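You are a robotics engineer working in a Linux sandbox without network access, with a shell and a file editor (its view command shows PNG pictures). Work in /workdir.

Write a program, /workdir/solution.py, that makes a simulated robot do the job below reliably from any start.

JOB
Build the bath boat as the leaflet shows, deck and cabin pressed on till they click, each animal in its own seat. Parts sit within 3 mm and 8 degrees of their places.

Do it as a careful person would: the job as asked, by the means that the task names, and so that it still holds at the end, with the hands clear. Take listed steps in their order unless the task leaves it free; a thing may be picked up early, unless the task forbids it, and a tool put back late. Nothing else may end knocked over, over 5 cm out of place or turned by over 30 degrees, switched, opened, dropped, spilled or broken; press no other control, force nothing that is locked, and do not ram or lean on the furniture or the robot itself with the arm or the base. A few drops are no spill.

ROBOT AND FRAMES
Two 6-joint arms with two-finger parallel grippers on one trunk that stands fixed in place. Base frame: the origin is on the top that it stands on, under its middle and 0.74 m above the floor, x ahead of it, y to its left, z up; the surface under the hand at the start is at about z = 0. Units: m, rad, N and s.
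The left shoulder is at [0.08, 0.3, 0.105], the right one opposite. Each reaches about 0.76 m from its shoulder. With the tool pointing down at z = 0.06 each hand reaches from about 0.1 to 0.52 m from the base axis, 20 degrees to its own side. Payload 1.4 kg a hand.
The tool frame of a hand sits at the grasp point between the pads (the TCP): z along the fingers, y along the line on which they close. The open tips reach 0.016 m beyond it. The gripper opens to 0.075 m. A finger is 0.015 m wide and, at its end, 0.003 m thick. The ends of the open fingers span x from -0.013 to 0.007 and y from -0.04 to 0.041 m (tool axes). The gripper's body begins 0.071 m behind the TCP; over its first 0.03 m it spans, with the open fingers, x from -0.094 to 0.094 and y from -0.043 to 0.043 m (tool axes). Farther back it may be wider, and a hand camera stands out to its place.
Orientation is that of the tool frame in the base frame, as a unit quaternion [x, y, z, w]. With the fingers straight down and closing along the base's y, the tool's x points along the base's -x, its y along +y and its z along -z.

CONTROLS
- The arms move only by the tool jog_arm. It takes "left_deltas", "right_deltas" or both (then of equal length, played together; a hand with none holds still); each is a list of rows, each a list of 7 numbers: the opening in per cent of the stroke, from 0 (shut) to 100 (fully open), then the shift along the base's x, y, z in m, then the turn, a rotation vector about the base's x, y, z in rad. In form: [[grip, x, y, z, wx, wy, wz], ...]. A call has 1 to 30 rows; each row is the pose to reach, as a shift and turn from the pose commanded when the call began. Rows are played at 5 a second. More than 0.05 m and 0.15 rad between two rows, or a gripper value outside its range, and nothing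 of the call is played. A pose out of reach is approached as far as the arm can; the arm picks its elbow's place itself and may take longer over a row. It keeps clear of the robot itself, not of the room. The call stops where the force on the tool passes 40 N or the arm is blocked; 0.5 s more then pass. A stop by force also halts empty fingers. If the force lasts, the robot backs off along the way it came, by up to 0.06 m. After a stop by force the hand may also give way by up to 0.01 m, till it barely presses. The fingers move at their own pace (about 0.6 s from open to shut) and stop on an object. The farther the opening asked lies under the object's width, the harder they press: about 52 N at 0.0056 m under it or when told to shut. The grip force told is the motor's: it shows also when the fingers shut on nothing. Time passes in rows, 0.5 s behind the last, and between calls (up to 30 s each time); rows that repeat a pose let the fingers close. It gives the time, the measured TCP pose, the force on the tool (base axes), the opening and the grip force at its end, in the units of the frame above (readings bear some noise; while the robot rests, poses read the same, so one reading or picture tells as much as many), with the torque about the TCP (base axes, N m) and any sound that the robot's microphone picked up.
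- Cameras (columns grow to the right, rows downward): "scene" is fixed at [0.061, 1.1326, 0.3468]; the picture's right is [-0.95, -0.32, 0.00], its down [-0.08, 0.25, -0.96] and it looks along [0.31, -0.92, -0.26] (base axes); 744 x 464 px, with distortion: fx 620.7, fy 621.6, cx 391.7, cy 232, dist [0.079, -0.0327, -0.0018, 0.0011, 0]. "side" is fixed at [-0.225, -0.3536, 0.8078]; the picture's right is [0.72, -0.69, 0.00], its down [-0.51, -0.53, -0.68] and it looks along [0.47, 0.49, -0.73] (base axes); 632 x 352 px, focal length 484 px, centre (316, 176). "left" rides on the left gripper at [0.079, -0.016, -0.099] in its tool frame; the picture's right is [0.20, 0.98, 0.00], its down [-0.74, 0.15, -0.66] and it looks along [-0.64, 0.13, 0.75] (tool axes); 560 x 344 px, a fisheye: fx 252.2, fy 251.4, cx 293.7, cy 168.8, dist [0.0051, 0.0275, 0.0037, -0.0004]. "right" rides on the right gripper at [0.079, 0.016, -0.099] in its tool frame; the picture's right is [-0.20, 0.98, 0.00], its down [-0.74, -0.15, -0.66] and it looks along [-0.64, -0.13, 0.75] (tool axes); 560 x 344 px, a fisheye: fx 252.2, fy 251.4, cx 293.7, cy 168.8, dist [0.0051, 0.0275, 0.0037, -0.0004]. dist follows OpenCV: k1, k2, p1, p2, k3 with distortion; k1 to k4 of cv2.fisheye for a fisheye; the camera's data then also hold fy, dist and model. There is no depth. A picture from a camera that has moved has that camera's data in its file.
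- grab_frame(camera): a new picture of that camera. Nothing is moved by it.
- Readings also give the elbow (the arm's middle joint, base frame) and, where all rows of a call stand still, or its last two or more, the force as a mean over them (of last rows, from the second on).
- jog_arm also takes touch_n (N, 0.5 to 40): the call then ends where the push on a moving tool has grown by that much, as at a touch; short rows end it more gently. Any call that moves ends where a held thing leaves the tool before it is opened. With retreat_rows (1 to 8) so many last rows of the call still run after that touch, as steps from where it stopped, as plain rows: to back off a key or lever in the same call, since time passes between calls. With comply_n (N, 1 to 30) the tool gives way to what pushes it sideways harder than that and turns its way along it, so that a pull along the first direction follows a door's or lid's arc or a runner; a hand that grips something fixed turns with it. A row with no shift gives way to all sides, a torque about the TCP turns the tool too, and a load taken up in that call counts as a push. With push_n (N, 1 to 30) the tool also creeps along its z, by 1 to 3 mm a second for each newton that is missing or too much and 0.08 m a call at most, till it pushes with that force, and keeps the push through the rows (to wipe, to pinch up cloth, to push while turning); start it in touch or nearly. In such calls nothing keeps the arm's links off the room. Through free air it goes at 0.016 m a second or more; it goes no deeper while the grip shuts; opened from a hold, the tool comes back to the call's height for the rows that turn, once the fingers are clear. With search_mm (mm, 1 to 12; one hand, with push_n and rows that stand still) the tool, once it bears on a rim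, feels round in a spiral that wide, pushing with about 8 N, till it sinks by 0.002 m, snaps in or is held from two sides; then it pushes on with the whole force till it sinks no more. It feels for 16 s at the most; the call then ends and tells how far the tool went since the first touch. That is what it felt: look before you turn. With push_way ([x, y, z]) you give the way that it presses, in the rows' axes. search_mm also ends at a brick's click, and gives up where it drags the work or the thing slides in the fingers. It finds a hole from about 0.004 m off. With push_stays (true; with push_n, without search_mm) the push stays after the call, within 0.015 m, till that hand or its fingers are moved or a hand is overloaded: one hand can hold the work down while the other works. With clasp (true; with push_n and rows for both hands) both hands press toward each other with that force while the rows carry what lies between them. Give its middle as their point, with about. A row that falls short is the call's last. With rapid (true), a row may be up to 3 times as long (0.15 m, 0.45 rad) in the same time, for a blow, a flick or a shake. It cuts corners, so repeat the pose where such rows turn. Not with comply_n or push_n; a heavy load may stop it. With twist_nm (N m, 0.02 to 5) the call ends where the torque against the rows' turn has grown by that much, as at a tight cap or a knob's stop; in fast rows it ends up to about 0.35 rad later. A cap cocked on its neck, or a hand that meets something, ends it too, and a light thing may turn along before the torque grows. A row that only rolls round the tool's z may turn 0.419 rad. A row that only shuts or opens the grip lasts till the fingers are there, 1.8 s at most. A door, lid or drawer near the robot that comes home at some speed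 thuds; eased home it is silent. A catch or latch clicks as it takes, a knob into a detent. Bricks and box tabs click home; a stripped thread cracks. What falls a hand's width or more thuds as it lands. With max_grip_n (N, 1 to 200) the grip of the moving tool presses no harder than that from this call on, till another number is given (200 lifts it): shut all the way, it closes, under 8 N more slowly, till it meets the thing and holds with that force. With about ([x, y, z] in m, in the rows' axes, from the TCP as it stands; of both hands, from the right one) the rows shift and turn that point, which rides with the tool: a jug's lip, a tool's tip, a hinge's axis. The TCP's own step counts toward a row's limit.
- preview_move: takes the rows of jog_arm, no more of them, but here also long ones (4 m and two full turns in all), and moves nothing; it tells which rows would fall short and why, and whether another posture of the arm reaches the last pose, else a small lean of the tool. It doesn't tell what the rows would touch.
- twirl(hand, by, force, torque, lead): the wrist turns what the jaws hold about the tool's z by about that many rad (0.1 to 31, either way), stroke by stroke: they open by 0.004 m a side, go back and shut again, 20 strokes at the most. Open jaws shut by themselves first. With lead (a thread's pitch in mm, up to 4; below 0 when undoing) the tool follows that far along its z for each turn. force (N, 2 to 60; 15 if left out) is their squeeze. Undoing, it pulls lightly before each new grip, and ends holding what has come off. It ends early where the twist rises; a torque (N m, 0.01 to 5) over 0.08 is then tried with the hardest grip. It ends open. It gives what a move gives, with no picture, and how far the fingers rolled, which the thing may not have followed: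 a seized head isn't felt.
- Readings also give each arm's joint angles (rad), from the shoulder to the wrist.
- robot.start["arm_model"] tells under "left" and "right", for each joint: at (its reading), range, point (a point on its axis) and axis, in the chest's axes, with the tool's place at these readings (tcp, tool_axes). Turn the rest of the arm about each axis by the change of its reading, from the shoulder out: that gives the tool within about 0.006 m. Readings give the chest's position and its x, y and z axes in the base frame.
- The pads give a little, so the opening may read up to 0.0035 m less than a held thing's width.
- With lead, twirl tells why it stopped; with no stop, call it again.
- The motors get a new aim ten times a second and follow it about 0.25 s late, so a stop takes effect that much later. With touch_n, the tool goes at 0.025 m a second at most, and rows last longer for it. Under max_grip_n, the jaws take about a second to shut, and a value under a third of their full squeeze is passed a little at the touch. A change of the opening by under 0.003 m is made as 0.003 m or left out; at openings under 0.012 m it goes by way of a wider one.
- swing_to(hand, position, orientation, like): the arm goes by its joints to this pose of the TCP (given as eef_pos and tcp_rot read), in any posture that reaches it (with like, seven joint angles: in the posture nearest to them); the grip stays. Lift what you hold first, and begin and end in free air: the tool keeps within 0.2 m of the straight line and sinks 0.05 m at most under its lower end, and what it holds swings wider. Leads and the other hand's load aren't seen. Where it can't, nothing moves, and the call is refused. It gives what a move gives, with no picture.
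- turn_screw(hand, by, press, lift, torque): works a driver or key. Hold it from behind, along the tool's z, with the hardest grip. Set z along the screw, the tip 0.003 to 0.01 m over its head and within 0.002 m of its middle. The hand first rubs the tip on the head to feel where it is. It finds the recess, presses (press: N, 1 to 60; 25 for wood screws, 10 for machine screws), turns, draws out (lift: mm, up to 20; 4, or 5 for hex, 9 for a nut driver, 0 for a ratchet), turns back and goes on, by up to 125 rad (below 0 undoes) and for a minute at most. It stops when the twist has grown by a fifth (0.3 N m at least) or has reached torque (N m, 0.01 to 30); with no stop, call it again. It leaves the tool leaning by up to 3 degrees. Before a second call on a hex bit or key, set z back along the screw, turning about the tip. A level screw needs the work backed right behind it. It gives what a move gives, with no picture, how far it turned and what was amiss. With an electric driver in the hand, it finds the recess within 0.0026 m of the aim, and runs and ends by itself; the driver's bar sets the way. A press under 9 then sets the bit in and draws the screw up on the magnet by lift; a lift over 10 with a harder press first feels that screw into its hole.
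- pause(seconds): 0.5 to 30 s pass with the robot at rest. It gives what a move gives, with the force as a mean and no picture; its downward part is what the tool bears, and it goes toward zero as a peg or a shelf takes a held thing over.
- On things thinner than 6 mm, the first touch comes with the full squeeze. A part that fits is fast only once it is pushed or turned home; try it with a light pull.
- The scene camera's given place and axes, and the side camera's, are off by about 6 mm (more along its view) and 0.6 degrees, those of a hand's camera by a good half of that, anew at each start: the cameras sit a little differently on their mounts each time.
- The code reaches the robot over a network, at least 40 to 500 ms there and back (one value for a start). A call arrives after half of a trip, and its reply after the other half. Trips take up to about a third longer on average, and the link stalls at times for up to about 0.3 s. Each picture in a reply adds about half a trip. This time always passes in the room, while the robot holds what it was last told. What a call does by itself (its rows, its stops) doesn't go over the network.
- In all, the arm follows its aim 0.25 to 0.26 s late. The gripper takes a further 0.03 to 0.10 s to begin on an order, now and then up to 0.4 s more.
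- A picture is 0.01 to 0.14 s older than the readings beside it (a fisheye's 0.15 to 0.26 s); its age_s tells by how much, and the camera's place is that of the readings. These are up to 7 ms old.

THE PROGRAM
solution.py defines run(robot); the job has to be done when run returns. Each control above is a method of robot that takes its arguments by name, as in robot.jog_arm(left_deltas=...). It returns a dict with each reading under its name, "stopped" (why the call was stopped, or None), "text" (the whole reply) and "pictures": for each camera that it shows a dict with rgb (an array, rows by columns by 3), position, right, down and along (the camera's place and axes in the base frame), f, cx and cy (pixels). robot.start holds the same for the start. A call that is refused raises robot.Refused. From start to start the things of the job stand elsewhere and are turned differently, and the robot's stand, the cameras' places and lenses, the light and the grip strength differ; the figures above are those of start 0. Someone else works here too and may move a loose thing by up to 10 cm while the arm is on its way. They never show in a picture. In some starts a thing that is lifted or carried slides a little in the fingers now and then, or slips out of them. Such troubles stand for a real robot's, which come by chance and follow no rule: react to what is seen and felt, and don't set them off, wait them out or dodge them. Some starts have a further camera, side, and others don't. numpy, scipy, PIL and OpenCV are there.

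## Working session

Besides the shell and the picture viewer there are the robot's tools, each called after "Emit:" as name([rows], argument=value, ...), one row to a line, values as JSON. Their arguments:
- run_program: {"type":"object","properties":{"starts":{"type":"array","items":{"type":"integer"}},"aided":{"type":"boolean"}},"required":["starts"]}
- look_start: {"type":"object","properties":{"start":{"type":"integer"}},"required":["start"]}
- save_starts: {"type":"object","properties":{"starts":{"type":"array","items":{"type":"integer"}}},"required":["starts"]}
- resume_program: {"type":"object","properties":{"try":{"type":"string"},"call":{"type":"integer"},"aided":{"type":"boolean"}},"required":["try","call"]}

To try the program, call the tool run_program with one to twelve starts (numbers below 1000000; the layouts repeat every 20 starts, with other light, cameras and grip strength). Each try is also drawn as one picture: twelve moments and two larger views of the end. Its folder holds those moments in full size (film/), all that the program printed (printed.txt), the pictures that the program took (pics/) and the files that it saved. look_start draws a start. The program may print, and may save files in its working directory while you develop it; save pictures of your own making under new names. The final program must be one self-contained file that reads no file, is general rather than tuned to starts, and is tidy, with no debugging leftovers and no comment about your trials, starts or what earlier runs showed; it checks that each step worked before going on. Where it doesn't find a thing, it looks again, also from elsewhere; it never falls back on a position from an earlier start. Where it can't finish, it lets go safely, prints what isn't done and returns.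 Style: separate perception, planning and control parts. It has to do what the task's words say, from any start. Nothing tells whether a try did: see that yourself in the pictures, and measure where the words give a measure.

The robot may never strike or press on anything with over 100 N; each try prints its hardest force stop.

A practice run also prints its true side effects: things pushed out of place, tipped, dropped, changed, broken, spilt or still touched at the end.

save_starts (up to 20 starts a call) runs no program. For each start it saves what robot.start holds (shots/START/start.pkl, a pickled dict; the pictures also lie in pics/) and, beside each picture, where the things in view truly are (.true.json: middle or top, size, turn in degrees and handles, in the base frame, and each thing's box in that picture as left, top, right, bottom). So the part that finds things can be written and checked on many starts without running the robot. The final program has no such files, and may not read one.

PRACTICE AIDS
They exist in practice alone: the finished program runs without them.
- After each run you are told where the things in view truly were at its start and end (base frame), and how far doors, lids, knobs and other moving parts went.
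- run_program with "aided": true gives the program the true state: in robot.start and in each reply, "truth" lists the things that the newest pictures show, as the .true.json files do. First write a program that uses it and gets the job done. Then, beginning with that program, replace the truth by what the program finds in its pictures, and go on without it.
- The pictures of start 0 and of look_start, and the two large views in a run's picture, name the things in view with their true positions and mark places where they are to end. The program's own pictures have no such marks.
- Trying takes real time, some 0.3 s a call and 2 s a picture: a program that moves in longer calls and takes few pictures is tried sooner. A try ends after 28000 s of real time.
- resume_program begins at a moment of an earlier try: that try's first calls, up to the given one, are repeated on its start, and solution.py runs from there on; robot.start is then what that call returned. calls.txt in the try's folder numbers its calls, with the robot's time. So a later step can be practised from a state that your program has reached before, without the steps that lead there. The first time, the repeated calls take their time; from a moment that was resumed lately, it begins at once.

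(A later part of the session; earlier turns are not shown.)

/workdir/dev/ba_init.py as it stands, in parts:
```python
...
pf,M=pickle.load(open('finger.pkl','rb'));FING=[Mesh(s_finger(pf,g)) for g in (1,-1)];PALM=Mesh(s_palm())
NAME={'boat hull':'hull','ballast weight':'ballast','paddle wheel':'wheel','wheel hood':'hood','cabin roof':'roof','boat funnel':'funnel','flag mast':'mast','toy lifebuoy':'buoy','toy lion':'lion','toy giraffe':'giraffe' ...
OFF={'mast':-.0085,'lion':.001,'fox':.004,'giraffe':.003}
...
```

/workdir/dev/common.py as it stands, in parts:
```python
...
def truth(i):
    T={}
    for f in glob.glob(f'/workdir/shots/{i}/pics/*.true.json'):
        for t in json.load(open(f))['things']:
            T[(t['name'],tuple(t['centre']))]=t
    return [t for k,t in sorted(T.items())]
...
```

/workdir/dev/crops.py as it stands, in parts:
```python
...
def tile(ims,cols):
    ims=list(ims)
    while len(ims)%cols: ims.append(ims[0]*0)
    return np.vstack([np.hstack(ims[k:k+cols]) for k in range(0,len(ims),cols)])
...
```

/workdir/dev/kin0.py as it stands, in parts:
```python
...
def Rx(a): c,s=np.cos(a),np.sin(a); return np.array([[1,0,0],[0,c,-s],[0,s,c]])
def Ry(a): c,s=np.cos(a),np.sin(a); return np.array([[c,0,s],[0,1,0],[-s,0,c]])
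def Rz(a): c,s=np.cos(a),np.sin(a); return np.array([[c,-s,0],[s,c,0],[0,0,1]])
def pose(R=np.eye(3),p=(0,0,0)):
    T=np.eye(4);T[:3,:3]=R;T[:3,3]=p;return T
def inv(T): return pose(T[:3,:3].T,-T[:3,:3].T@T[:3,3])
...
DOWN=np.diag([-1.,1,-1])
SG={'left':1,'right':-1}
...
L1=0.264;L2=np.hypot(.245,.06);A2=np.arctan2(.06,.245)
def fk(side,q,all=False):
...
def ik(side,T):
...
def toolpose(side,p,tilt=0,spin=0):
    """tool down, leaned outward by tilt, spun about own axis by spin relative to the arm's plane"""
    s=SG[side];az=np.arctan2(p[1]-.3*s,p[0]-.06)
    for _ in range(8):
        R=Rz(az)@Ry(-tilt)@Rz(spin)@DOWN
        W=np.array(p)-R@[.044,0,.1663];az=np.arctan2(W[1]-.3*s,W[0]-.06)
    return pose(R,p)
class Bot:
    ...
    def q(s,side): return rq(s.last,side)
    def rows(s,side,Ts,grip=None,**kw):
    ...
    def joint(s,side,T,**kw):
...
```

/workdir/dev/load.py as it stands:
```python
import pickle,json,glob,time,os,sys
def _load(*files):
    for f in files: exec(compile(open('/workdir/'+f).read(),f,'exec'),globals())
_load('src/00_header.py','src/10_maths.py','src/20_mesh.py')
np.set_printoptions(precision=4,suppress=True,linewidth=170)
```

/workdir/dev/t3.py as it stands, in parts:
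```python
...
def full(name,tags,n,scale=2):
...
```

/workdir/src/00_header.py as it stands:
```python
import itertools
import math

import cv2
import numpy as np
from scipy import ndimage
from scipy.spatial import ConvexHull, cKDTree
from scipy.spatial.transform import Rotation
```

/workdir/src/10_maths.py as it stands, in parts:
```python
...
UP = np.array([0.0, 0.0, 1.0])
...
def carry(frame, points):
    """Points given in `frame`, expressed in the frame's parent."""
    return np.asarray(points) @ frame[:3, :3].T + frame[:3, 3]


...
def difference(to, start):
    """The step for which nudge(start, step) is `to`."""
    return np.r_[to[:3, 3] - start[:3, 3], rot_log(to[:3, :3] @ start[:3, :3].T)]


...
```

```bash
cd /workdir/dev && cat > armfit2.py <<'E'
import load
from load import *
import kin0
from kin0 import SG,L1,Rx,Ry,Rz
D=pickle.load(open('armdata.pkl','rb'))
def chain(side,q):
    s=SG[side];R1=Rz(-s*q[0]);b=np.array([.06,.3*s,.105]);sh=b+R1@[.02,0,0]
    R2=R1@Ry(q[1]);el=sh+R2@[0,0,L1];R3=R1@Ry(q[1]+q[2]-np.pi/2);w=el+R3@[.245,0,.06]
    R4=R1@Ry(q[1]+q[2]+q[3]-np.pi);W=w+R4@[0,0,-.074];R5=R4@Rx(s*(q[4]-np.pi/2));R=R5@Rz(s*q[5])@DOWN
    P=np.array([b,sh,el,w,W,W]);A=np.array([-s*UP,R1[:,1],R1[:,1],R1[:,1],s*R4[:,0],s*R5[:,2]])
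    return P,A,pose(R,W+R@[.044,0,.1663]),(R1,R2,R3,R4,R5)
def feats(o,which):
    P,A,T,Rs=chain(o['side'],o['q']);c=o['C'][:3,3];J=np.c_[np.cross(A,c-P),A].T
    qc=kin0.ik(o['side'],o['cmd']);qc=o['q'] if qc is None else qc
    ms=[((P[1]+P[2])/2,1.4,1),((P[2]+P[3])/2,1.0,2),((P[3]+P[4])/2,.45,3),(P[4],.4,4),(carry(T,[-.03,0,-.1]),.8,5)]
    tau=np.array([sum(A[j]@np.cross(p-P[j],-9.81*m*UP) for p,m,l in ms if l>=j) for j in range(6)]);o['tau']=tau
    F={}
    for j in range(6):
        F['off%d'%j]=J[:,j]
        if j: F['flex%d'%j]=J[:,j]*tau[j]
        F['back%d'%j]=J[:,j]*np.clip((qc-o['q'])[j]/.005,-1,1)
        F['gain%d'%j]=J[:,j]*(o['q'][j]-[0,.4,1.5,1,1.57,0][j])
        if j in (3,4,5): F['play%d'%j]=J[:,j]*np.tanh(tau[j]/.1)
        F['sin%d'%j]=J[:,j]*np.sin(o['q'][j]);F['cos%d'%j]=J[:,j]*np.cos(o['q'][j])
    for k in range(3):
        e=np.eye(3)[k];F['bt%d'%k]=np.r_[e,0,0,0];F['br%d'%k]=np.r_[np.cross(e,c-P[0]*[1,1,0]),e]
        e=T[:3,k];F['tt%d'%k]=np.r_[e,0,0,0];F['tr%d'%k]=np.r_[np.cross(e,c-T[:3,3]),e]
        for j in range(5):
            e=Rs[j][:,k];F['lt%d%d'%(j,k)]=np.r_[e,0,0,0];F['lr%d%d'%(j,k)]=np.r_[np.cross(e,c-P[j+1]),e]
    return F
def fit(st,side,groups,show=True):
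    d=[o for o in D if o['st']==st and o['side']==side and o['sup']>.3 and np.sqrt(o['cov'][0,0])<.0006]
    Fs=[feats(o,0) for o in d];keys=[k for k in Fs[0] if any(k.startswith(g) for g in groups)]
    X=np.array([np.array([F[k] for k in keys]).T for F in Fs]);Y=np.array([difference(o['C'],o['T']@o['mount']) for o in d])
    W=np.array([np.linalg.inv(4*o['cov']+np.diag(np.r_[[.0005]*3,[.002]*3]**2)) for o in d]);w=np.ones(len(d))
    sg=np.array([.005 if k[:2] in('bt','tt','lt') else .004 if k[:4]=='flex' and k[4] in '12' else .04 for k in keys])
    for it in range(6):
        H=np.einsum('nik,nij,njl,n->kl',X,W,X,w)+np.diag(1/sg**2);b=np.einsum('nik,nij,nj,n->k',X,W,Y,w);x=np.linalg.solve(H,b);r=Y-X@x;m=np.einsum('ni,nij,nj->n',r,W,r);w=1/(1+m/12)
    print(st,side,len(d),groups,'med chi',np.median(m).round(1),'mad',(1.48*np.median(abs(r),0)*1000).round(1))
    if show: print('   ',' '.join(f'{k}={v*1000:.1f}({s*1000:.1f})' for k,v,s in zip(keys,x,np.sqrt(np.diag(np.linalg.inv(H))))))
    return d,r
if __name__=='__main__':
  for st,side in ((13,'left'),(8,'left'),(8,'right')):
    for g in (['off'],['off','flex'],['off','flex','bt','br'],['off','flex','bt','br','tt','tr'],['off','flex','bt','br','tt','tr','back'],['off','flex','bt','br','tt','tr','play'],['off','flex','bt','br','tt','tr','gain'],['off','flex','bt','br','tt','tr','lt','lr']):
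        fit(st,side,g,len(g)>3)
E
python3 armfit2.py
```

```text
13 left 127 ['off'] med chi 80.8 mad [ 3.3  3.3  2.5 15.1  6.7  3. ]
13 left 127 ['off', 'flex'] med chi 64.9 mad [ 2.8  3.4  1.9 13.8  7.   3.1]
13 left 127 ['off', 'flex', 'bt', 'br'] med chi 6.4 mad [0.6 0.8 0.6 3.1 3.2 4. ]
    off0=-1.3(28.3) off1=5.1(1.2) flex1=0.9(0.1) off2=-1.9(3.7) flex2=0.8(0.7) off3=29.6(1.9) flex3=12.3(0.9) off4=-8.0(0.4) flex4=27.5(1.5) off5=12.8(0.3) flex5=27.2(13.4) bt0=9.3(0.1) br0=-0.0(0.3) bt1=0.9(0.1) br1=-21.7(0.5) bt2=-2.7(0.5) br2=1.3(28.3)
13 left 127 ['off', 'flex', 'bt', 'br', 'tt', 'tr'] med chi 5.5 mad [0.6 0.9 0.6 2.2 2.4 3.5]
    off0=-1.3(28.3) off1=5.6(1.2) flex1=0.9(0.1) off2=-0.4(3.7) flex2=0.3(0.7) off3=29.7(1.9) flex3=9.6(1.0) off4=-7.5(0.4) flex4=14.2(2.2) off5=6.9(27.4) flex5=30.6(12.9) bt0=9.2(0.1) br0=0.0(0.3) tt0=0.5(0.1) tr0=1.1(0.4) bt1=0.9(0.1) br1=-21.2(0.5) tt1=-0.3(1.2) tr1=3.4(0.5) bt2=-3.3(0.6) br2=1.3(28.3) tt2=-0.8(0.2) tr2=-6.0(27.4)
13 left 127 ['off', 'flex', 'bt', 'br', 'tt', 'tr', 'back'] med chi 2.2 mad [0.4 0.6 0.4 2.1 2.8 1.7]
    off0=-0.9(28.3) back0=-3.2(0.2) off1=7.9(1.1) flex1=0.8(0.1) back1=-1.1(0.2) off2=0.2(3.4) flex2=-0.1(0.7) back2=-0.2(0.2) off3=30.3(1.7) flex3=9.5(0.9) back3=-0.5(0.2) off4=-7.4(0.4) flex4=15.2(2.1) back4=-0.9(0.3) off5=6.9(27.4) flex5=14.6(12.4) back5=-0.9(0.2) bt0=9.0(0.1) br0=0.1(0.2) tt0=0.5(0.1) tr0=1.2(0.3) bt1=0.9(0.1) br1=-21.6(0.5) tt1=-0.3(1.2) tr1=3.3(0.4) bt2=-3.7(0.5) br2=0.9(28.3) tt2=-1.1(0.2) tr2=-6.0(27.4)
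13 left 127 ['off', 'flex', 'bt', 'br', 'tt', 'tr', 'play'] med chi 4.7 mad [0.6 0.9 0.6 2.1 2.4 3.5]
    off0=-1.3(28.3) off1=7.0(1.2) flex1=0.8(0.1) off2=-0.1(3.6) flex2=0.7(0.7) off3=26.9(2.0) flex3=5.3(1.2) play3=2.5(0.4) off4=-7.4(0.4) flex4=10.3(4.9) play4=1.0(1.0) off5=6.9(27.4) flex5=0.1(39.6) play5=3.0(4.3) bt0=9.2(0.1) br0=-0.1(0.3) tt0=0.5(0.1) tr0=1.1(0.4) bt1=0.9(0.1) br1=-21.4(0.5) tt1=-0.3(1.2) tr1=3.5(0.4) bt2=-2.6(0.6) br2=1.3(28.3) tt2=-0.8(0.2) tr2=-6.0(27.4)
13 left 127 ['off', 'flex', 'bt', 'br', 'tt', 'tr', 'gain'] med chi 5.2 mad [0.5 0.9 0.5 2.1 2.2 3.4]
    off0=-1.4(28.3) gain0=-1.0(0.4) off1=4.5(5.7) flex1=1.2(0.6) gain1=-0.9(4.8) off2=1.9(5.1) flex2=-0.3(1.0) gain2=3.0(0.9) off3=27.4(3.4) flex3=16.0(2.4) gain3=8.1(2.7) off4=-7.5(0.4) flex4=18.7(7.7) gain4=1.8(3.4) off5=6.8(27.4) flex5=22.4(13.3) gain5=0.0(0.3) bt0=8.9(0.2) br0=-0.0(0.3) tt0=0.7(0.1) tr0=1.2(0.4) bt1=0.9(0.1) br1=-21.4(0.5) tt1=-0.3(1.2) tr1=3.8(0.7) bt2=-2.8(0.9) br2=1.4(28.3) tt2=-0.6(0.2) tr2=-5.9(27.4)
13 left 127 ['off', 'flex', 'bt', 'br', 'tt', 'tr', 'lt', 'lr'] med chi 5.0 mad [0.6 0.9 0.5 2.3 2.5 3. ]
    off0=-1.1(32.6) off1=2.4(29.6) flex1=1.0(0.1) off2=2.3(30.8) flex2=-0.7(1.3) off3=10.5(32.9) flex3=9.8(1.4) off4=-3.2(32.7) flex4=15.6(2.2) off5=4.2(32.3) flex5=32.8(13.0) bt0=9.1(0.1) br0=0.1(0.3) tt0=0.6(0.1) tr0=1.7(0.5) lt00=-1.6(1.1) lr00=-6.0(2.3) lt10=0.0(4.5) lr10=2.4(0.9) lt20=1.6(1.3) lr20=5.6(1.7) lt30=-0.4(3.7) lr30=-3.2(32.7) lt40=-0.4(3.7) lr40=-3.2(32.7) bt1=0.9(0.1) br1=-21.4(0.5) tt1=-0.3(1.4) tr1=3.4(0.5) lt01=-0.5(4.3) lr01=2.4(29.6) lt11=-0.5(4.3) lr11=2.3(30.8) lt21=-0.5(4.3) lr21=10.5(32.9) lt31=-0.5(4.3) lr31=8.7(31.4) lt41=0.0(0.1) lr41=0.8(0.6) bt2=-2.1(3.6) br2=1.1(32.6) tt2=-0.2(3.5) tr2=-3.3(31.4) lt02=-2.1(3.6) lr02=1.8(32.6) lt12=0.4(0.3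) lr12=2.0(0.8) lt22=0.9(4.4) lr22=1.1(1.1) lt32=0.6(0.4) lr32=0.5(0.9) lt42=0.2(3.5) lr42=4.2(32.3)
8 left 38 ['off'] med chi 41.5 mad [2.5 2.4 2.4 5.6 5.2 3.4]
8 left 38 ['off', 'flex'] med chi 23.7 mad [1.7 2.2 1.3 4.7 4.9 3.2]
8 left 38 ['off', 'flex', 'bt', 'br'] med chi 5.2 mad [0.6 1.  0.6 2.5 2.4 3.7]
    off0=-3.2(28.3) off1=8.6(2.7) flex1=0.4(0.2) off2=3.0(8.9) flex2=1.0(1.7) off3=41.5(4.0) flex3=12.5(2.1) off4=-12.4(1.1) flex4=19.2(2.7) off5=53.3(0.7) flex5=-10.0(23.6) bt0=13.8(0.3) br0=-1.4(1.0) bt1=2.5(0.3) br1=-21.7(1.3) bt2=-2.2(1.1) br2=3.2(28.3)
8 left 38 ['off', 'flex', 'bt', 'br', 'tt', 'tr'] med chi 4.3 mad [0.5 0.7 0.6 2.1 2.4 3.3]
    off0=-3.3(28.3) off1=7.8(2.8) flex1=0.6(0.2) off2=3.1(9.1) flex2=0.8(1.7) off3=43.3(4.1) flex3=11.3(2.3) off4=-11.6(1.1) flex4=12.6(4.2) off5=27.8(27.4) flex5=1.2(24.0) bt0=14.4(0.3) br0=-1.0(1.0) tt0=0.8(0.2) tr0=0.4(0.7) bt1=2.2(0.3) br1=-23.4(1.6) tt1=-0.8(1.2) tr1=1.6(1.0) bt2=-2.6(1.2) br2=3.3(28.3) tt2=0.0(0.4) tr2=-25.7(27.5)
8 left 38 ['off', 'flex', 'bt', 'br', 'tt', 'tr', 'back'] med chi 1.3 mad [0.4 0.4 0.5 1.9 2.4 1.8]
    off0=-3.5(28.3) back0=-3.3(0.4) off1=9.0(2.6) flex1=0.7(0.2) back1=-1.2(0.4) off2=10.0(8.7) flex2=-1.3(1.6) back2=0.2(0.4) off3=45.8(3.9) flex3=10.8(2.1) back3=-0.5(0.4) off4=-12.3(1.1) flex4=14.7(4.0) back4=-0.8(0.5) off5=28.0(27.4) flex5=6.5(22.8) back5=-1.0(0.4) bt0=13.8(0.3) br0=-0.7(1.0) tt0=0.4(0.2) tr0=0.1(0.7) bt1=2.3(0.3) br1=-22.9(1.5) tt1=-0.8(1.2) tr1=1.1(0.9) bt2=-3.9(1.2) br2=3.5(28.3) tt2=-1.0(0.4) tr2=-25.7(27.5)
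8 left 38 ['off', 'flex', 'bt', 'br', 'tt', 'tr', 'play'] med chi 4.1 mad [0.5 0.7 0.5 2.2 2.2 3.5]
    off0=-3.4(28.3) off1=8.2(2.8) flex1=0.6(0.2) off2=5.9(9.2) flex2=0.5(1.7) off3=41.8(4.3) flex3=8.6(2.7) play3=1.7(0.8) off4=-11.4(1.1) flex4=1.3(10.1) play4=2.7(2.2) off5=27.9(27.4) flex5=2.0(39.7) play5=0.0(5.1) bt0=14.5(0.3) br0=-1.0(1.0) tt0=0.8(0.2) tr0=0.6(0.7) bt1=2.1(0.3) br1=-23.3(1.6) tt1=-0.8(1.2) tr1=1.6(1.0) bt2=-2.2(1.3) br2=3.4(28.3) tt2=0.1(0.4) tr2=-25.6(27.5)
8 left 38 ['off', 'flex', 'bt', 'br', 'tt', 'tr', 'gain'] med chi 4.3 mad [0.5 0.7 0.6 2.1 2.7 3.2]
    off0=-3.3(28.3) gain0=-0.6(1.2) off1=8.0(12.3) flex1=0.7(1.5) gain1=-1.2(11.8) off2=5.5(13.8) flex2=0.5(2.2) gain2=-0.0(3.1) off3=41.2(7.6) flex3=13.1(6.4) gain3=2.0(6.9) off4=-11.6(1.2) flex4=14.1(15.0) gain4=0.7(6.8) off5=27.9(27.5) flex5=7.0(28.0) gain5=-0.0(0.5) bt0=14.3(0.5) br0=-1.0(1.1) tt0=0.8(0.3) tr0=0.3(0.8) bt1=2.2(0.4) br1=-23.3(1.7) tt1=-0.8(1.2) tr1=1.7(1.5) bt2=-2.1(1.8) br2=3.3(28.3) tt2=0.0(0.5) tr2=-25.8(27.5)
8 left 38 ['off', 'flex', 'bt', 'br', 'tt', 'tr', 'lt', 'lr'] med chi 3.8 mad [0.5 0.8 0.5 2.2 2.5 2.8]
    off0=-0.0(32.7) off1=4.5(29.6) flex1=0.8(0.3) off2=5.7(31.3) flex2=-0.2(2.7) off3=12.2(32.9) flex3=13.2(2.9) off4=-4.5(32.7) flex4=16.8(5.1) off5=18.7(32.3) flex5=-5.5(27.5) bt0=14.0(0.5) br0=0.5(1.3) tt0=1.1(0.2) tr0=-0.2(1.0) lt00=-2.7(2.6) lr00=2.9(6.8) lt10=-0.1(4.6) lr10=-1.8(2.3) lt20=2.6(1.9) lr20=-3.3(4.2) lt30=-0.4(3.7) lr30=-4.5(32.7) lt40=-0.4(3.7) lr40=-4.5(32.7) bt1=2.1(0.5) br1=-23.1(2.1) tt1=-0.4(1.4) tr1=0.7(1.1) lt01=0.6(4.4) lr01=4.5(29.6) lt11=0.6(4.4) lr11=5.7(31.3) lt21=0.6(4.4) lr21=12.2(32.9) lt31=0.6(4.4) lr31=10.1(31.4) lt41=0.6(0.3) lr41=2.4(1.3) bt2=0.5(3.8) br2=0.0(32.7) tt2=0.5(3.5) tr2=-17.7(31.4) lt02=0.5(3.8) lr02=-0.8(32.6) lt12=-0.5(0.9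) lr12=2.5(3.2) lt22=1.0(4.5) lr22=2.0(2.6) lt32=-0.3(1.0) lr32=0.3(2.1) lt42=-0.5(3.5) lr42=18.7(32.3)
8 right 32 ['off'] med chi 157.5 mad [ 4.7  3.   3.8 10.3 12.9 14.5]
8 right 32 ['off', 'flex'] med chi 116.7 mad [ 4.3  4.5  3.2  9.4 13.7  9.6]
8 right 32 ['off', 'flex', 'bt', 'br'] med chi 7.7 mad [1.1 1.1 0.6 3.5 3.6 4.1]
    off0=3.9(28.3) off1=0.3(6.2) flex1=0.9(0.2) off2=-0.9(8.6) flex2=2.8(1.5) off3=80.4(4.2) flex3=7.7(2.2) off4=28.8(1.8) flex4=8.5(5.4) off5=-44.4(1.3) flex5=42.8(19.6) bt0=24.6(0.6) br0=-1.8(4.6) bt1=3.7(0.7) br1=-20.5(2.8) bt2=-4.4(1.1) br2=3.9(28.3)
8 right 32 ['off', 'flex', 'bt', 'br', 'tt', 'tr'] med chi 7.3 mad [0.9 0.8 0.7 3.7 2.6 3.9]
    off0=3.6(28.3) off1=-2.6(6.4) flex1=0.7(0.2) off2=-2.1(8.5) flex2=2.5(1.5) off3=81.0(4.0) flex3=6.3(2.3) off4=29.2(1.8) flex4=-1.0(6.5) off5=-23.5(27.5) flex5=50.4(19.5) bt0=24.0(0.7) br0=-8.1(4.8) tt0=0.7(0.2) tr0=1.4(0.9) bt1=3.0(0.7) br1=-17.0(2.8) tt1=-0.5(1.2) tr1=1.1(1.0) bt2=-4.5(1.2) br2=3.6(28.3) tt2=-0.8(0.6) tr2=-22.1(27.5)
8 right 32 ['off', 'flex', 'bt', 'br', 'tt', 'tr', 'back'] med chi 4.9 mad [0.5 0.5 0.7 3.5 3.  2.6]
    off0=2.8(28.3) back0=-3.0(0.4) off1=2.1(6.1) flex1=0.8(0.2) back1=-1.6(0.5) off2=-4.4(8.0) flex2=2.2(1.4) back2=-0.2(0.5) off3=84.9(3.6) flex3=5.5(2.1) back3=-0.9(0.6) off4=28.8(1.8) flex4=1.8(6.1) back4=-1.4(0.6) off5=-24.2(27.5) flex5=54.9(18.5) back5=0.1(0.6) bt0=23.6(0.7) br0=-4.8(4.6) tt0=0.4(0.2) tr0=1.1(0.9) bt1=3.3(0.7) br1=-18.1(2.7) tt1=-0.4(1.2) tr1=1.0(1.0) bt2=-5.6(1.1) br2=2.8(28.3) tt2=-1.0(0.5) tr2=-23.0(27.5)
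8 right 32 ['off', 'flex', 'bt', 'br', 'tt', 'tr', 'play'] med chi 6.3 mad [0.7 0.8 0.7 2.5 3.3 3.9]
    off0=3.7(28.3) off1=-0.6(6.3) flex1=0.6(0.2) off2=-2.9(8.4) flex2=2.8(1.5) off3=79.5(3.9) flex3=-1.2(3.0) play3=3.9(1.0) off4=28.9(1.8) flex4=-9.9(9.7) play4=2.1(1.9) off5=-23.2(27.5) flex5=0.9(39.7) play5=5.7(4.8) bt0=24.2(0.7) br0=-7.8(4.7) tt0=0.7(0.2) tr0=1.2(0.9) bt1=3.0(0.7) br1=-17.8(2.8) tt1=-0.4(1.2) tr1=1.1(1.0) bt2=-4.1(1.2) br2=3.7(28.3) tt2=-0.7(0.5) tr2=-22.0(27.5)
8 right 32 ['off', 'flex', 'bt', 'br', 'tt', 'tr', 'gain'] med chi 7.1 mad [0.7 0.7 0.7 2.9 2.8 4.1]
    off0=6.0(28.3) gain0=-4.2(2.6) off1=-23.7(13.9) flex1=3.7(1.4) gain1=-21.6(10.8) off2=0.9(10.4) flex2=0.9(1.8) gain2=3.6(2.2) off3=81.5(7.8) flex3=9.8(4.7) gain3=6.9(5.9) off4=29.8(1.9) flex4=26.5(16.8) gain4=12.7(7.1) off5=-23.3(27.5) flex5=39.8(20.2) gain5=0.6(0.6) bt0=23.6(0.7) br0=-6.4(4.8) tt0=0.9(0.4) tr0=1.6(0.9) bt1=2.8(0.7) br1=-17.2(2.8) tt1=-0.5(1.2) tr1=2.9(1.6) bt2=-5.1(1.9) br2=6.0(28.3) tt2=-1.2(0.6) tr2=-21.9(27.5)
8 right 32 ['off', 'flex', 'bt', 'br', 'tt', 'tr', 'lt', 'lr'] med chi 4.5 mad [0.8 0.8 0.5 2.1 1.9 3.9]
    off0=2.1(32.7) off1=-2.0(29.7) flex1=0.8(0.2) off2=16.9(31.2) flex2=-5.7(2.6) off3=29.9(32.9) flex3=15.0(3.1) off4=10.1(32.7) flex4=-6.7(7.4) off5=-14.9(32.4) flex5=11.9(20.1) bt0=24.0(1.0) br0=-14.0(5.2) tt0=0.4(0.3) tr0=2.2(1.1) lt00=1.8(2.0) lr00=18.3(6.2) lt10=-1.1(4.6) lr10=-2.9(2.3) lt20=0.6(1.7) lr20=-10.1(4.5) lt30=-2.3(3.7) lr30=-10.1(32.7) lt40=-2.3(3.7) lr40=-10.1(32.7) bt1=2.7(1.1) br1=-20.5(3.1) tt1=-0.3(1.4) tr1=0.9(1.0) lt01=0.8(4.4) lr01=-2.0(29.7) lt11=0.8(4.4) lr11=16.9(31.2) lt21=0.8(4.4) lr21=29.9(32.9) lt31=0.8(4.4) lr31=19.1(31.4) lt41=0.4(0.5) lr41=6.1(2.0) bt2=-3.5(3.7) br2=2.1(32.7) tt2=-0.8(3.6) tr2=-14.1(31.4) lt02=-3.5(3.7) lr02=1.1(32.6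) lt12=0.5(0.6) lr12=-3.4(2.1) lt22=1.0(4.5) lr22=1.2(2.7) lt32=-0.3(1.0) lr32=-0.4(3.0) lt42=0.8(3.6) lr42=14.9(32.4)
```

```bash
cd /workdir/dev
cat > lay.py <<'E'
from common import *
import numpy as np
from kin0 import *
COL={'hull':(40,40,200),'deck':(200,200,200),'weight':(120,120,120),'wheel':(0,200,230),'hood':(40,170,40),'cabin':(200,90,20),'roof':(255,255,255),'funnel':(0,0,120),'mast':(160,40,130),'lifebuoy':(0,120,255),'lion':(40,130,190),'giraffe':(60,255,255),'fox':(0,80,230),'leaflet':(150,150,100)}
def draw(i,S=330):
    im=np.full((int(1.15*S),int(1.8*S),3),70,np.uint8)
    def P(p): return (int((0.9-p[1])*S),int((0.95-p[0])*S))
    for s in (1,-1):
        for r in (.05,.41,.55,.65): cv2.circle(im,P((.06,.3*s)),int(r*S),(100,100,100),1,cv2.LINE_AA)
    cv2.circle(im,P((0,0)),int(.045*S),(0,0,0),-1)
    for t in truth(i):
        n=t['name'].split()[-1]
        R=Rz(np.radians(t['yaw']))[:2,:2];c=np.array(t['centre'][:2]);h=np.array(t['size'][:2])/2
        if n not in COL: continue
        pts=[(-1,-1),(.5,-1),(1,0),(.5,1),(-1,1)] if n in('hull','deck','lion','fox','giraffe') else [(-1,-1),(1,-1),(1,1),(-1,1)]
        cv2.fillPoly(im,[np.array([P(c+R@(h*np.array(k))) for k in pts])],COL[n],cv2.LINE_AA)
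    cv2.putText(im,str(i),(5,25),0,.9,(255,255,255),2)
    return im
if __name__=='__main__':
    from crops import tile
    cv2.imwrite('v/a.png',tile([draw(i) for i in range(12)],3));cv2.imwrite('v/b.png',tile([draw(i) for i in range(12,20)],3))
E
python3 lay.py
```

```text
(no output)
```

View /workdir/dev/v/a.png

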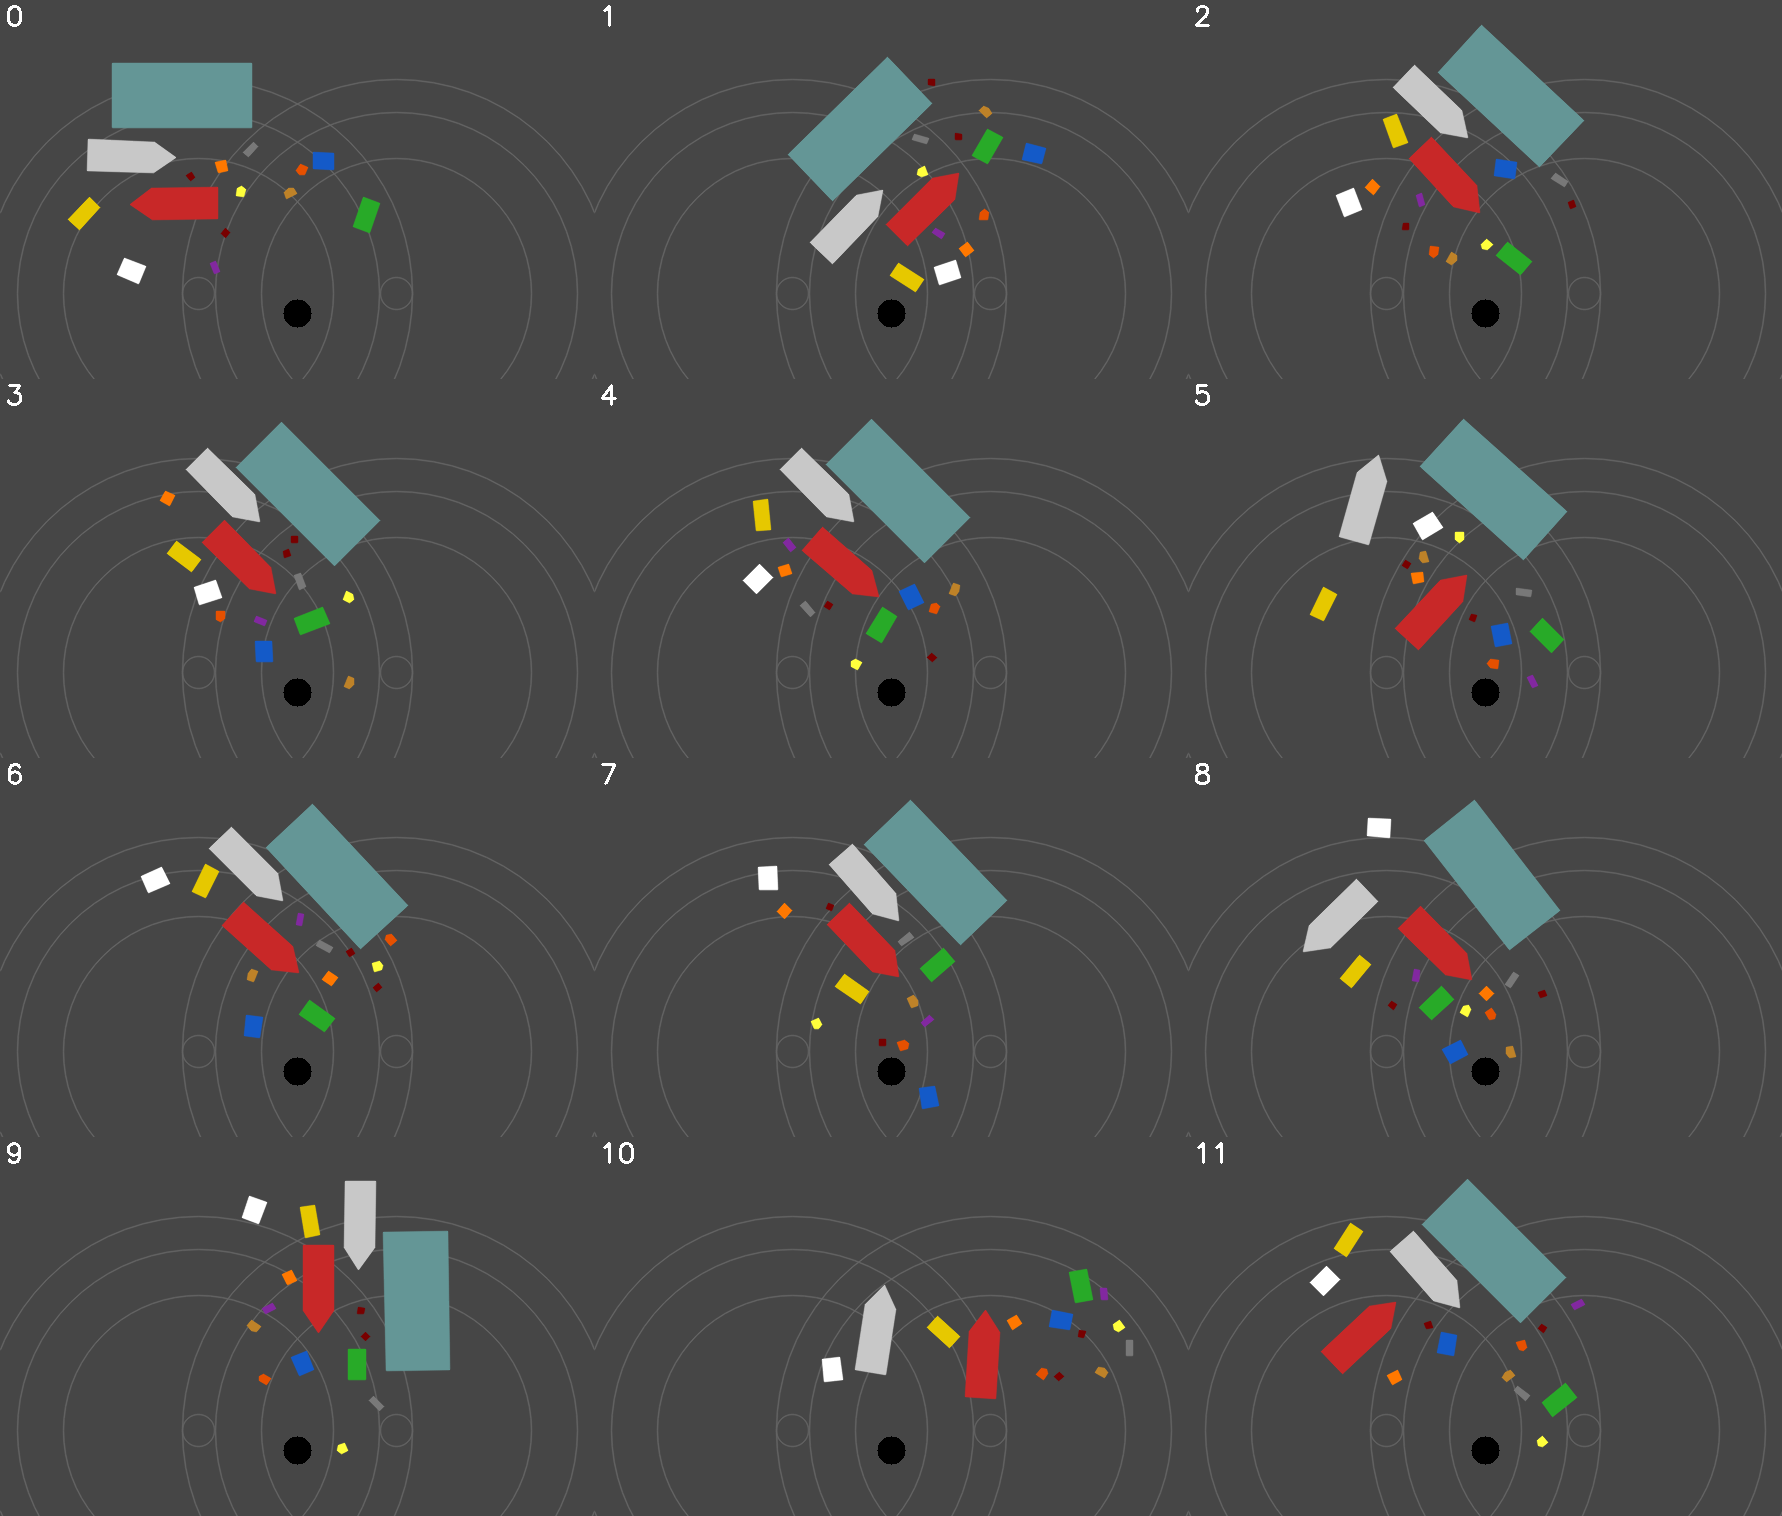

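View /workdir/dev/v/b.png

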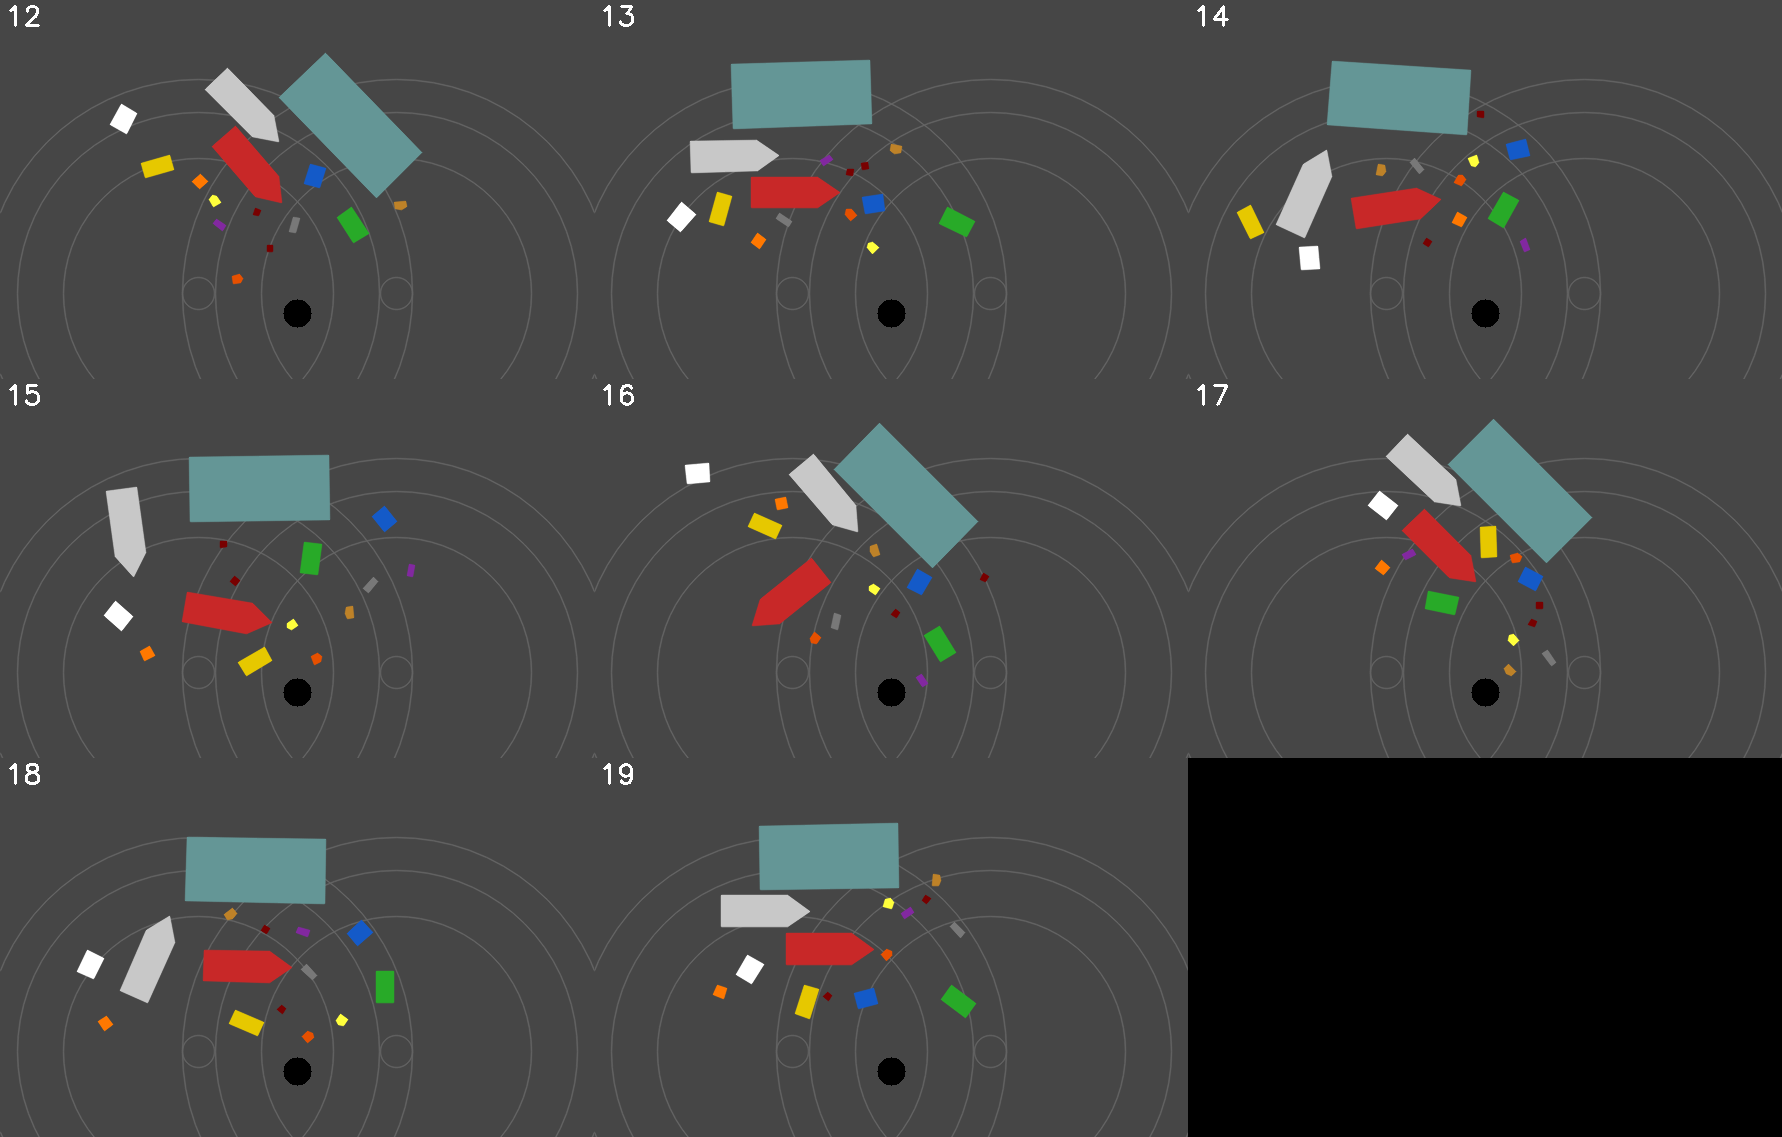

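```bash
cd /workdir/dev && python3 - <<'E'
import pickle,numpy as np
np.set_printoptions(precision=1,suppress=True,linewidth=200)
F=pickle.load(open('../runs/004_start13/fr.pkl','rb'))
print(type(F),len(F));print(F[0] if not isinstance(F,dict) else F.keys())
E
ls ../runs/004_start13; head -30 ../runs/004_start13/calls.txt | cut -c1-200
```

```text
<class 'list'> 198
(0, array([0.2, 0.3, 1.5, 1.3, 1.6, 0. ]), array([0.2, 0.3, 1.5, 1.3, 1.6, 0. ]), array([[-1. ,  0.2, -0. ,  0.4],
       [ 0.2,  1. ,  0. ,  0.2],
       [ 0. ,  0. , -1. ,  0.1],
       [ 0. ,  0. ,  0. ,  1. ]]), [-3.6, 0.1, -1.6], [0.01, 0.04, 0.02])
calls.txt
film
film.png
fr.pkl
log.pkl
pics
printed.txt
solution.py
1 1.0 s jog_arm
2 4.0 s jog_arm
3 6.5 s jog_arm
4 7.9 s jog_arm
5 8.0 s grab_frame
6 9.4 s jog_arm
7 9.6 s grab_frame
8 11.2 s jog_arm
9 11.3 s grab_frame
10 13.0 s jog_arm
11 13.1 s grab_frame
12 14.8 s jog_arm
13 14.9 s grab_frame
14 16.6 s jog_arm
15 16.7 s grab_frame
16 18.4 s jog_arm
17 18.5 s grab_frame
18 20.2 s jog_arm
19 20.3 s grab_frame
20 21.9 s jog_arm
21 22.0 s grab_frame
22 23.7 s jog_arm
23 23.8 s grab_frame
24 25.5 s jog_arm
25 25.6 s grab_frame
26 27.3 s jog_arm
27 27.4 s grab_frame
28 29.3 s jog_arm
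29 29.4 s grab_frame
30 31.2 s jog_arm
```

```bash
cd /workdir/dev && python3 - <<'E'
import pickle,numpy as np
from kin0 import *
np.set_printoptions(precision=1,suppress=True,linewidth=200)
F=pickle.load(open('../runs/004_start13/fr.pkl','rb'))
q0=F[0][1]
for j in range(6):
    d=[f for f in F if f[0]==j]
    c=np.array([(f[1]-q0)[j] for f in d])*1000;m=np.array([(ik('left',f[3])-q0) for f in d])*1000
    print('joint',j+1);print(' cmd ',c);print(' meas',m[:,j]);print(' lag ',c-m[:,j]);print(' other',np.ptp(m,axis=0))
E
tail -32 ../runs/004_start13/solution.py
```

```text
joint 1
 cmd  [  0.   6.  12.  18.  24.  30.  36.  42.  48.  42.  36.  30.  24.  18.  12.   6.   0.  -6. -12. -18. -24. -30. -36. -42. -48. -42. -36. -30. -24. -18. -12.  -6.   0.]
 meas [  3.6   6.    8.6  13.4  19.6  25.1  28.6  37.7  42.   42.   39.1  37.3  32.2  26.4  22.1  14.9   6.    3.6  -4.1 -10.1 -14.1 -22.7 -25.6 -32.2 -38.2 -38.2 -35.1 -32.5 -26.5 -20.8 -14.5 -10.   -4.6]
 lag  [ -3.6  -0.    3.4   4.6   4.4   4.9   7.4   4.3   6.   -0.   -3.1  -7.3  -8.2  -8.4 -10.1  -8.9  -6.   -9.6  -7.9  -7.9  -9.9  -7.3 -10.4  -9.8  -9.8  -3.8  -0.9   2.5   2.5   2.8   2.5   4.    4.6]
 other [80.2  8.1 12.3  4.8  2.6  4.8]
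joint 2
 cmd  [  0.   6.  12.  18.  24.  30.  36.  42.  48.  42.  36.  30.  24.  18.  12.   6.   0.  -6. -12. -18. -24. -30. -36. -42. -48. -42. -36. -30. -24. -18. -12.  -6.   0.]
 meas [ -8.7  -8.7  -5.9   5.7   8.5   9.8  17.   28.   31.   30.6  30.2  29.8  30.7  28.7  29.   27.6  27.5  20.9  11.1   9.    4.8  -6.7  -9.5 -19.3 -21.2 -21.1 -22.3 -21.2 -22.3 -20.7 -20.5 -19.9 -18.5]
 lag  [  8.7  14.7  17.9  12.3  15.5  20.2  19.   14.   17.   11.4   5.8   0.2  -6.7 -10.7 -17.  -21.6 -27.5 -26.9 -23.1 -27.  -28.8 -23.3 -26.5 -22.7 -26.8 -20.9 -13.7  -8.8  -1.7   2.7   8.5  13.9  18.5]
 other [ 3.9 53.3  7.6  5.   3.8  3.8]
joint 3
 cmd  [  0.   6.  12.  18.  24.  30.  36.  42.  48.  42.  36.  30.  24.  18.  12.   6.   0.  -6. -12. -18. -24. -30. -36. -42. -48. -42. -36. -30. -24. -18. -12.  -6.   0.]
 meas [ -0.8   0.7   1.1   3.6   6.1  20.5  23.   27.7  33.8  35.1  34.4  35.9  33.   30.7  26.7  18.9  16.3   5.1   4.5  -6.5  -6.4 -20.6 -22.4 -33.3 -34.8 -33.8 -34.3 -33.7 -35.7 -26.4 -21.6 -19.5  -7.7]
 lag  [  0.8   5.3  10.9  14.4  17.9   9.5  13.   14.3  14.2   6.9   1.6  -5.9  -9.  -12.7 -14.7 -12.9 -16.3 -11.1 -16.5 -11.5 -17.6  -9.4 -13.6  -8.7 -13.2  -8.2  -1.7   3.7  11.7   8.4   9.6  13.5   7.7]
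 other [ 2.4  8.  71.6  5.8  2.5  4.1]
joint 4
 cmd  [  0.   6.  12.  18.  24.  30.  36.  42.  48.  42.  36.  30.  24.  18.  12.   6.   0.  -6. -12. -18. -24. -30. -36. -42. -48. -42. -36. -30. -24. -18. -12.  -6.   0.]
 meas [  4.4   4.2   4.5  12.4  17.4  24.1  26.7  34.5  37.   44.3  43.9  37.9  37.7  34.1  25.9  19.3  17.5   8.8   4.9  -9.9 -16.6 -18.4 -25.  -31.9 -36.1 -36.  -36.2 -34.6 -34.6 -24.3 -22.5 -11.1  -9.1]
 lag  [ -4.4   1.8   7.5   5.6   6.6   5.9   9.3   7.5  11.   -2.3  -7.9  -7.9 -13.7 -16.1 -13.9 -13.3 -17.5 -14.8 -16.9  -8.1  -7.4 -11.6 -11.  -10.1 -11.9  -6.    0.2   4.6  10.6   6.3  10.5   5.1   9.1]
 other [ 3.5  3.5  4.6 80.5  2.   3.1]
joint 5
 cmd  [  0.   6.  12.  18.  24.  30.  36.  42.  48.  42.  36.  30.  24.  18.  12.   6.   0.  -6. -12. -18. -24. -30. -36. -42. -48. -42. -36. -30. -24. -18. -12.  -6.   0.]
 meas [  1.7   1.3   3.2   5.2  15.3  17.3  27.1  27.1  37.2  37.2  35.2  35.1  33.1  33.1  26.9  20.9  13.    8.8   2.8  -5.1 -11.1 -15.1 -21.2 -27.2 -35.2 -35.2 -33.4 -33.4 -31.2 -29.4 -25.4 -23.4 -17.3]
 lag  [ -1.7   4.7   8.8  12.8   8.7  12.7   8.9  14.9  10.8   4.8   0.8  -5.1  -9.1 -15.1 -14.9 -14.9 -13.  -14.8 -14.8 -12.9 -12.9 -14.9 -14.8 -14.8 -12.8  -6.8  -2.6   3.4   7.2  11.4  13.4  17.4  17.3]
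 other [ 3.5  3.6  4.7  9.9 72.4  2.6]
joint 6
 cmd  [  0.   6.  12.  18.  24.  30.  36.  42.  48.  42.  36.  30.  24.  18.  12.   6.   0.  -6. -12. -18. -24. -30. -36. -42. -48. -42. -36. -30. -24. -18. -12.  -6.   0.]
 meas [  5.    5.7   5.7   6.7  13.6  16.5  20.5  29.1  37.3  37.6  37.6  38.4  37.5  32.7  24.4  18.6  12.5   9.1   3.3  -4.5 -10.4 -18.9 -24.6 -27.6 -33.  -33.  -32.5 -32.5 -31.  -25.7 -25.4 -15.6  -8.6]
 lag  [ -5.    0.3   6.3  11.3  10.4  13.5  15.5  12.9  10.7   4.4  -1.6  -8.4 -13.5 -14.7 -12.4 -12.6 -12.5 -15.1 -15.3 -13.5 -13.6 -11.1 -11.4 -14.4 -15.   -9.   -3.5   2.5   7.    7.7  13.4   9.6   8.6]
 other [ 4.2  2.4  6.1  4.4  6.1 71.4]
        r=s.r.grab_frame(camera=cam)
        d={k:v for k,v in r.items() if k!='text'};d['tag']=tag;d['cmd']={k:v.copy() for k,v in s.cmd.items()};s.log.append(d);return r
    def save(s,name='log.pkl'): pickle.dump(s.log,open(name,'wb'))
def run(robot):
    b=Bot(robot)
    def rec(cam,tag):
        b.shot(cam,tag);b.log[-1]['read']={k:v for k,v in b.last.items() if k not in('text','pictures','truth')}
    b.line('left',pose(b.cmd['left'][:3,:3],b.cmd['left'][:3,3]+[-.05,0,.03]))
    b.joint('left',toolpose('left',[.35,.62,.3],np.radians(70)))
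    b.joint('right',toolpose('right',[.45,-.3,.3],np.radians(70)))
    for g in (100,80,60,40,20,0,100):
        for s in SG:
            b.rows(s,[b.cmd[s]]*4,grip=g);print(s,g,b.last[s+'_width'],b.last[s+'_grip_force']);rec(s,f'open{g}')
    b.joint('left',toolpose('left',[.3,.3,.17],np.radians(15)))
    b.joint('right',toolpose('right',[.3,-.3,.2],np.radians(20)))
    b.joint('left',pose(DOWN,[.25,.15,.15]))
    b.joint('right',toolpose('right',[.2,-.07,.2],np.radians(50)))
    for yaw in (-140,-90,-45,0,45,70):
        T=pose(Rz(np.radians(yaw))@DOWN,[0,0,0]);T[:3,3]=np.array([.3,.1,.15])+T[:3,:3]@[.044,0,0]
        if b.joint('left',T) is not None: rec('right',f'yaw{yaw}')
    b.joint('right',toolpose('right',[.3,-.3,.2],np.radians(20)))
    # friction: step each joint's command slowly up and down
    T0=toolpose('left',[.36,.25,.12],0);b.joint('left',T0);q0=ik('left',T0)
    data=[]
    for j in range(6):
        seq=list(np.arange(0,9))+list(np.arange(7,-9,-1))+list(np.arange(-7,1))
        for k in seq:
            q=q0.copy();q[j]+=k*.006
            r=b.rows('left',[fk('left',q)])
            data.append((j,q,b.q('left'),b.T('left'),r['left_wrist_force'],r['left_wrist_torque']))
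    pickle.dump(data,open('fr.pkl','wb'))
    b.save()
```

```bash
cd /workdir && cat dev/kin0.py > solution.py && cat >> solution.py <<'E'
def run(robot):
    b=Bot(robot);rng=np.random.default_rng(0);S='left'
    T0=toolpose(S,[.33,.25,.12],0);b.joint(S,T0);q0=ik(S,T0);data=[]
    def go(tag,qs,**kw):
        r=b.rows(S,[fk(S,q) for q in qs],**kw);data.append((tag,qs[-1],b.q(S),b.T(S),r['left_wrist_force'],r['time_s']))
    D=np.array([8,22,14,11,13,12])*.001
    go('pre',[q0-3*D,q0-2*D,q0-D,q0])
    for k in range(1,25): go('slow',[q0+.0015*k])
    for name,prof in (('one',[-1,-1,0]),('ramp3',[-1,-1,-.66,-.33,0]),('ease',[-1,-1,-.5,-.25,-.12,-.05,0]),('ramp8',[-1,-1]+list(np.linspace(-1,0,9)[1:]))):
        for sg in (np.ones(6),np.array([1,1,-1,-1,-1,-1])):
            for k in range(8):
                q=q0+rng.uniform(-.006,.006,6);A=(2*D+.02)*sg
                go((name,int(sg[2])),[q+A*p for p in prof])
    for k in range(10):
        q=q0+rng.uniform(-.006,.006,6)
        go(('dither',0),[q+D*a*(-1)**i for i,a in enumerate(np.linspace(3,.8,16))]+[q])
    for k in range(4): go(('rest',0),[q]*10)
    pickle.dump(data,open('fr.pkl','wb'))
    r=robot.grab_frame(camera='left');print({k:v for k,v in r['pictures']['left'].items() if k!='rgb'});print(b.last['text'])
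E
```

```text
(no output)
```

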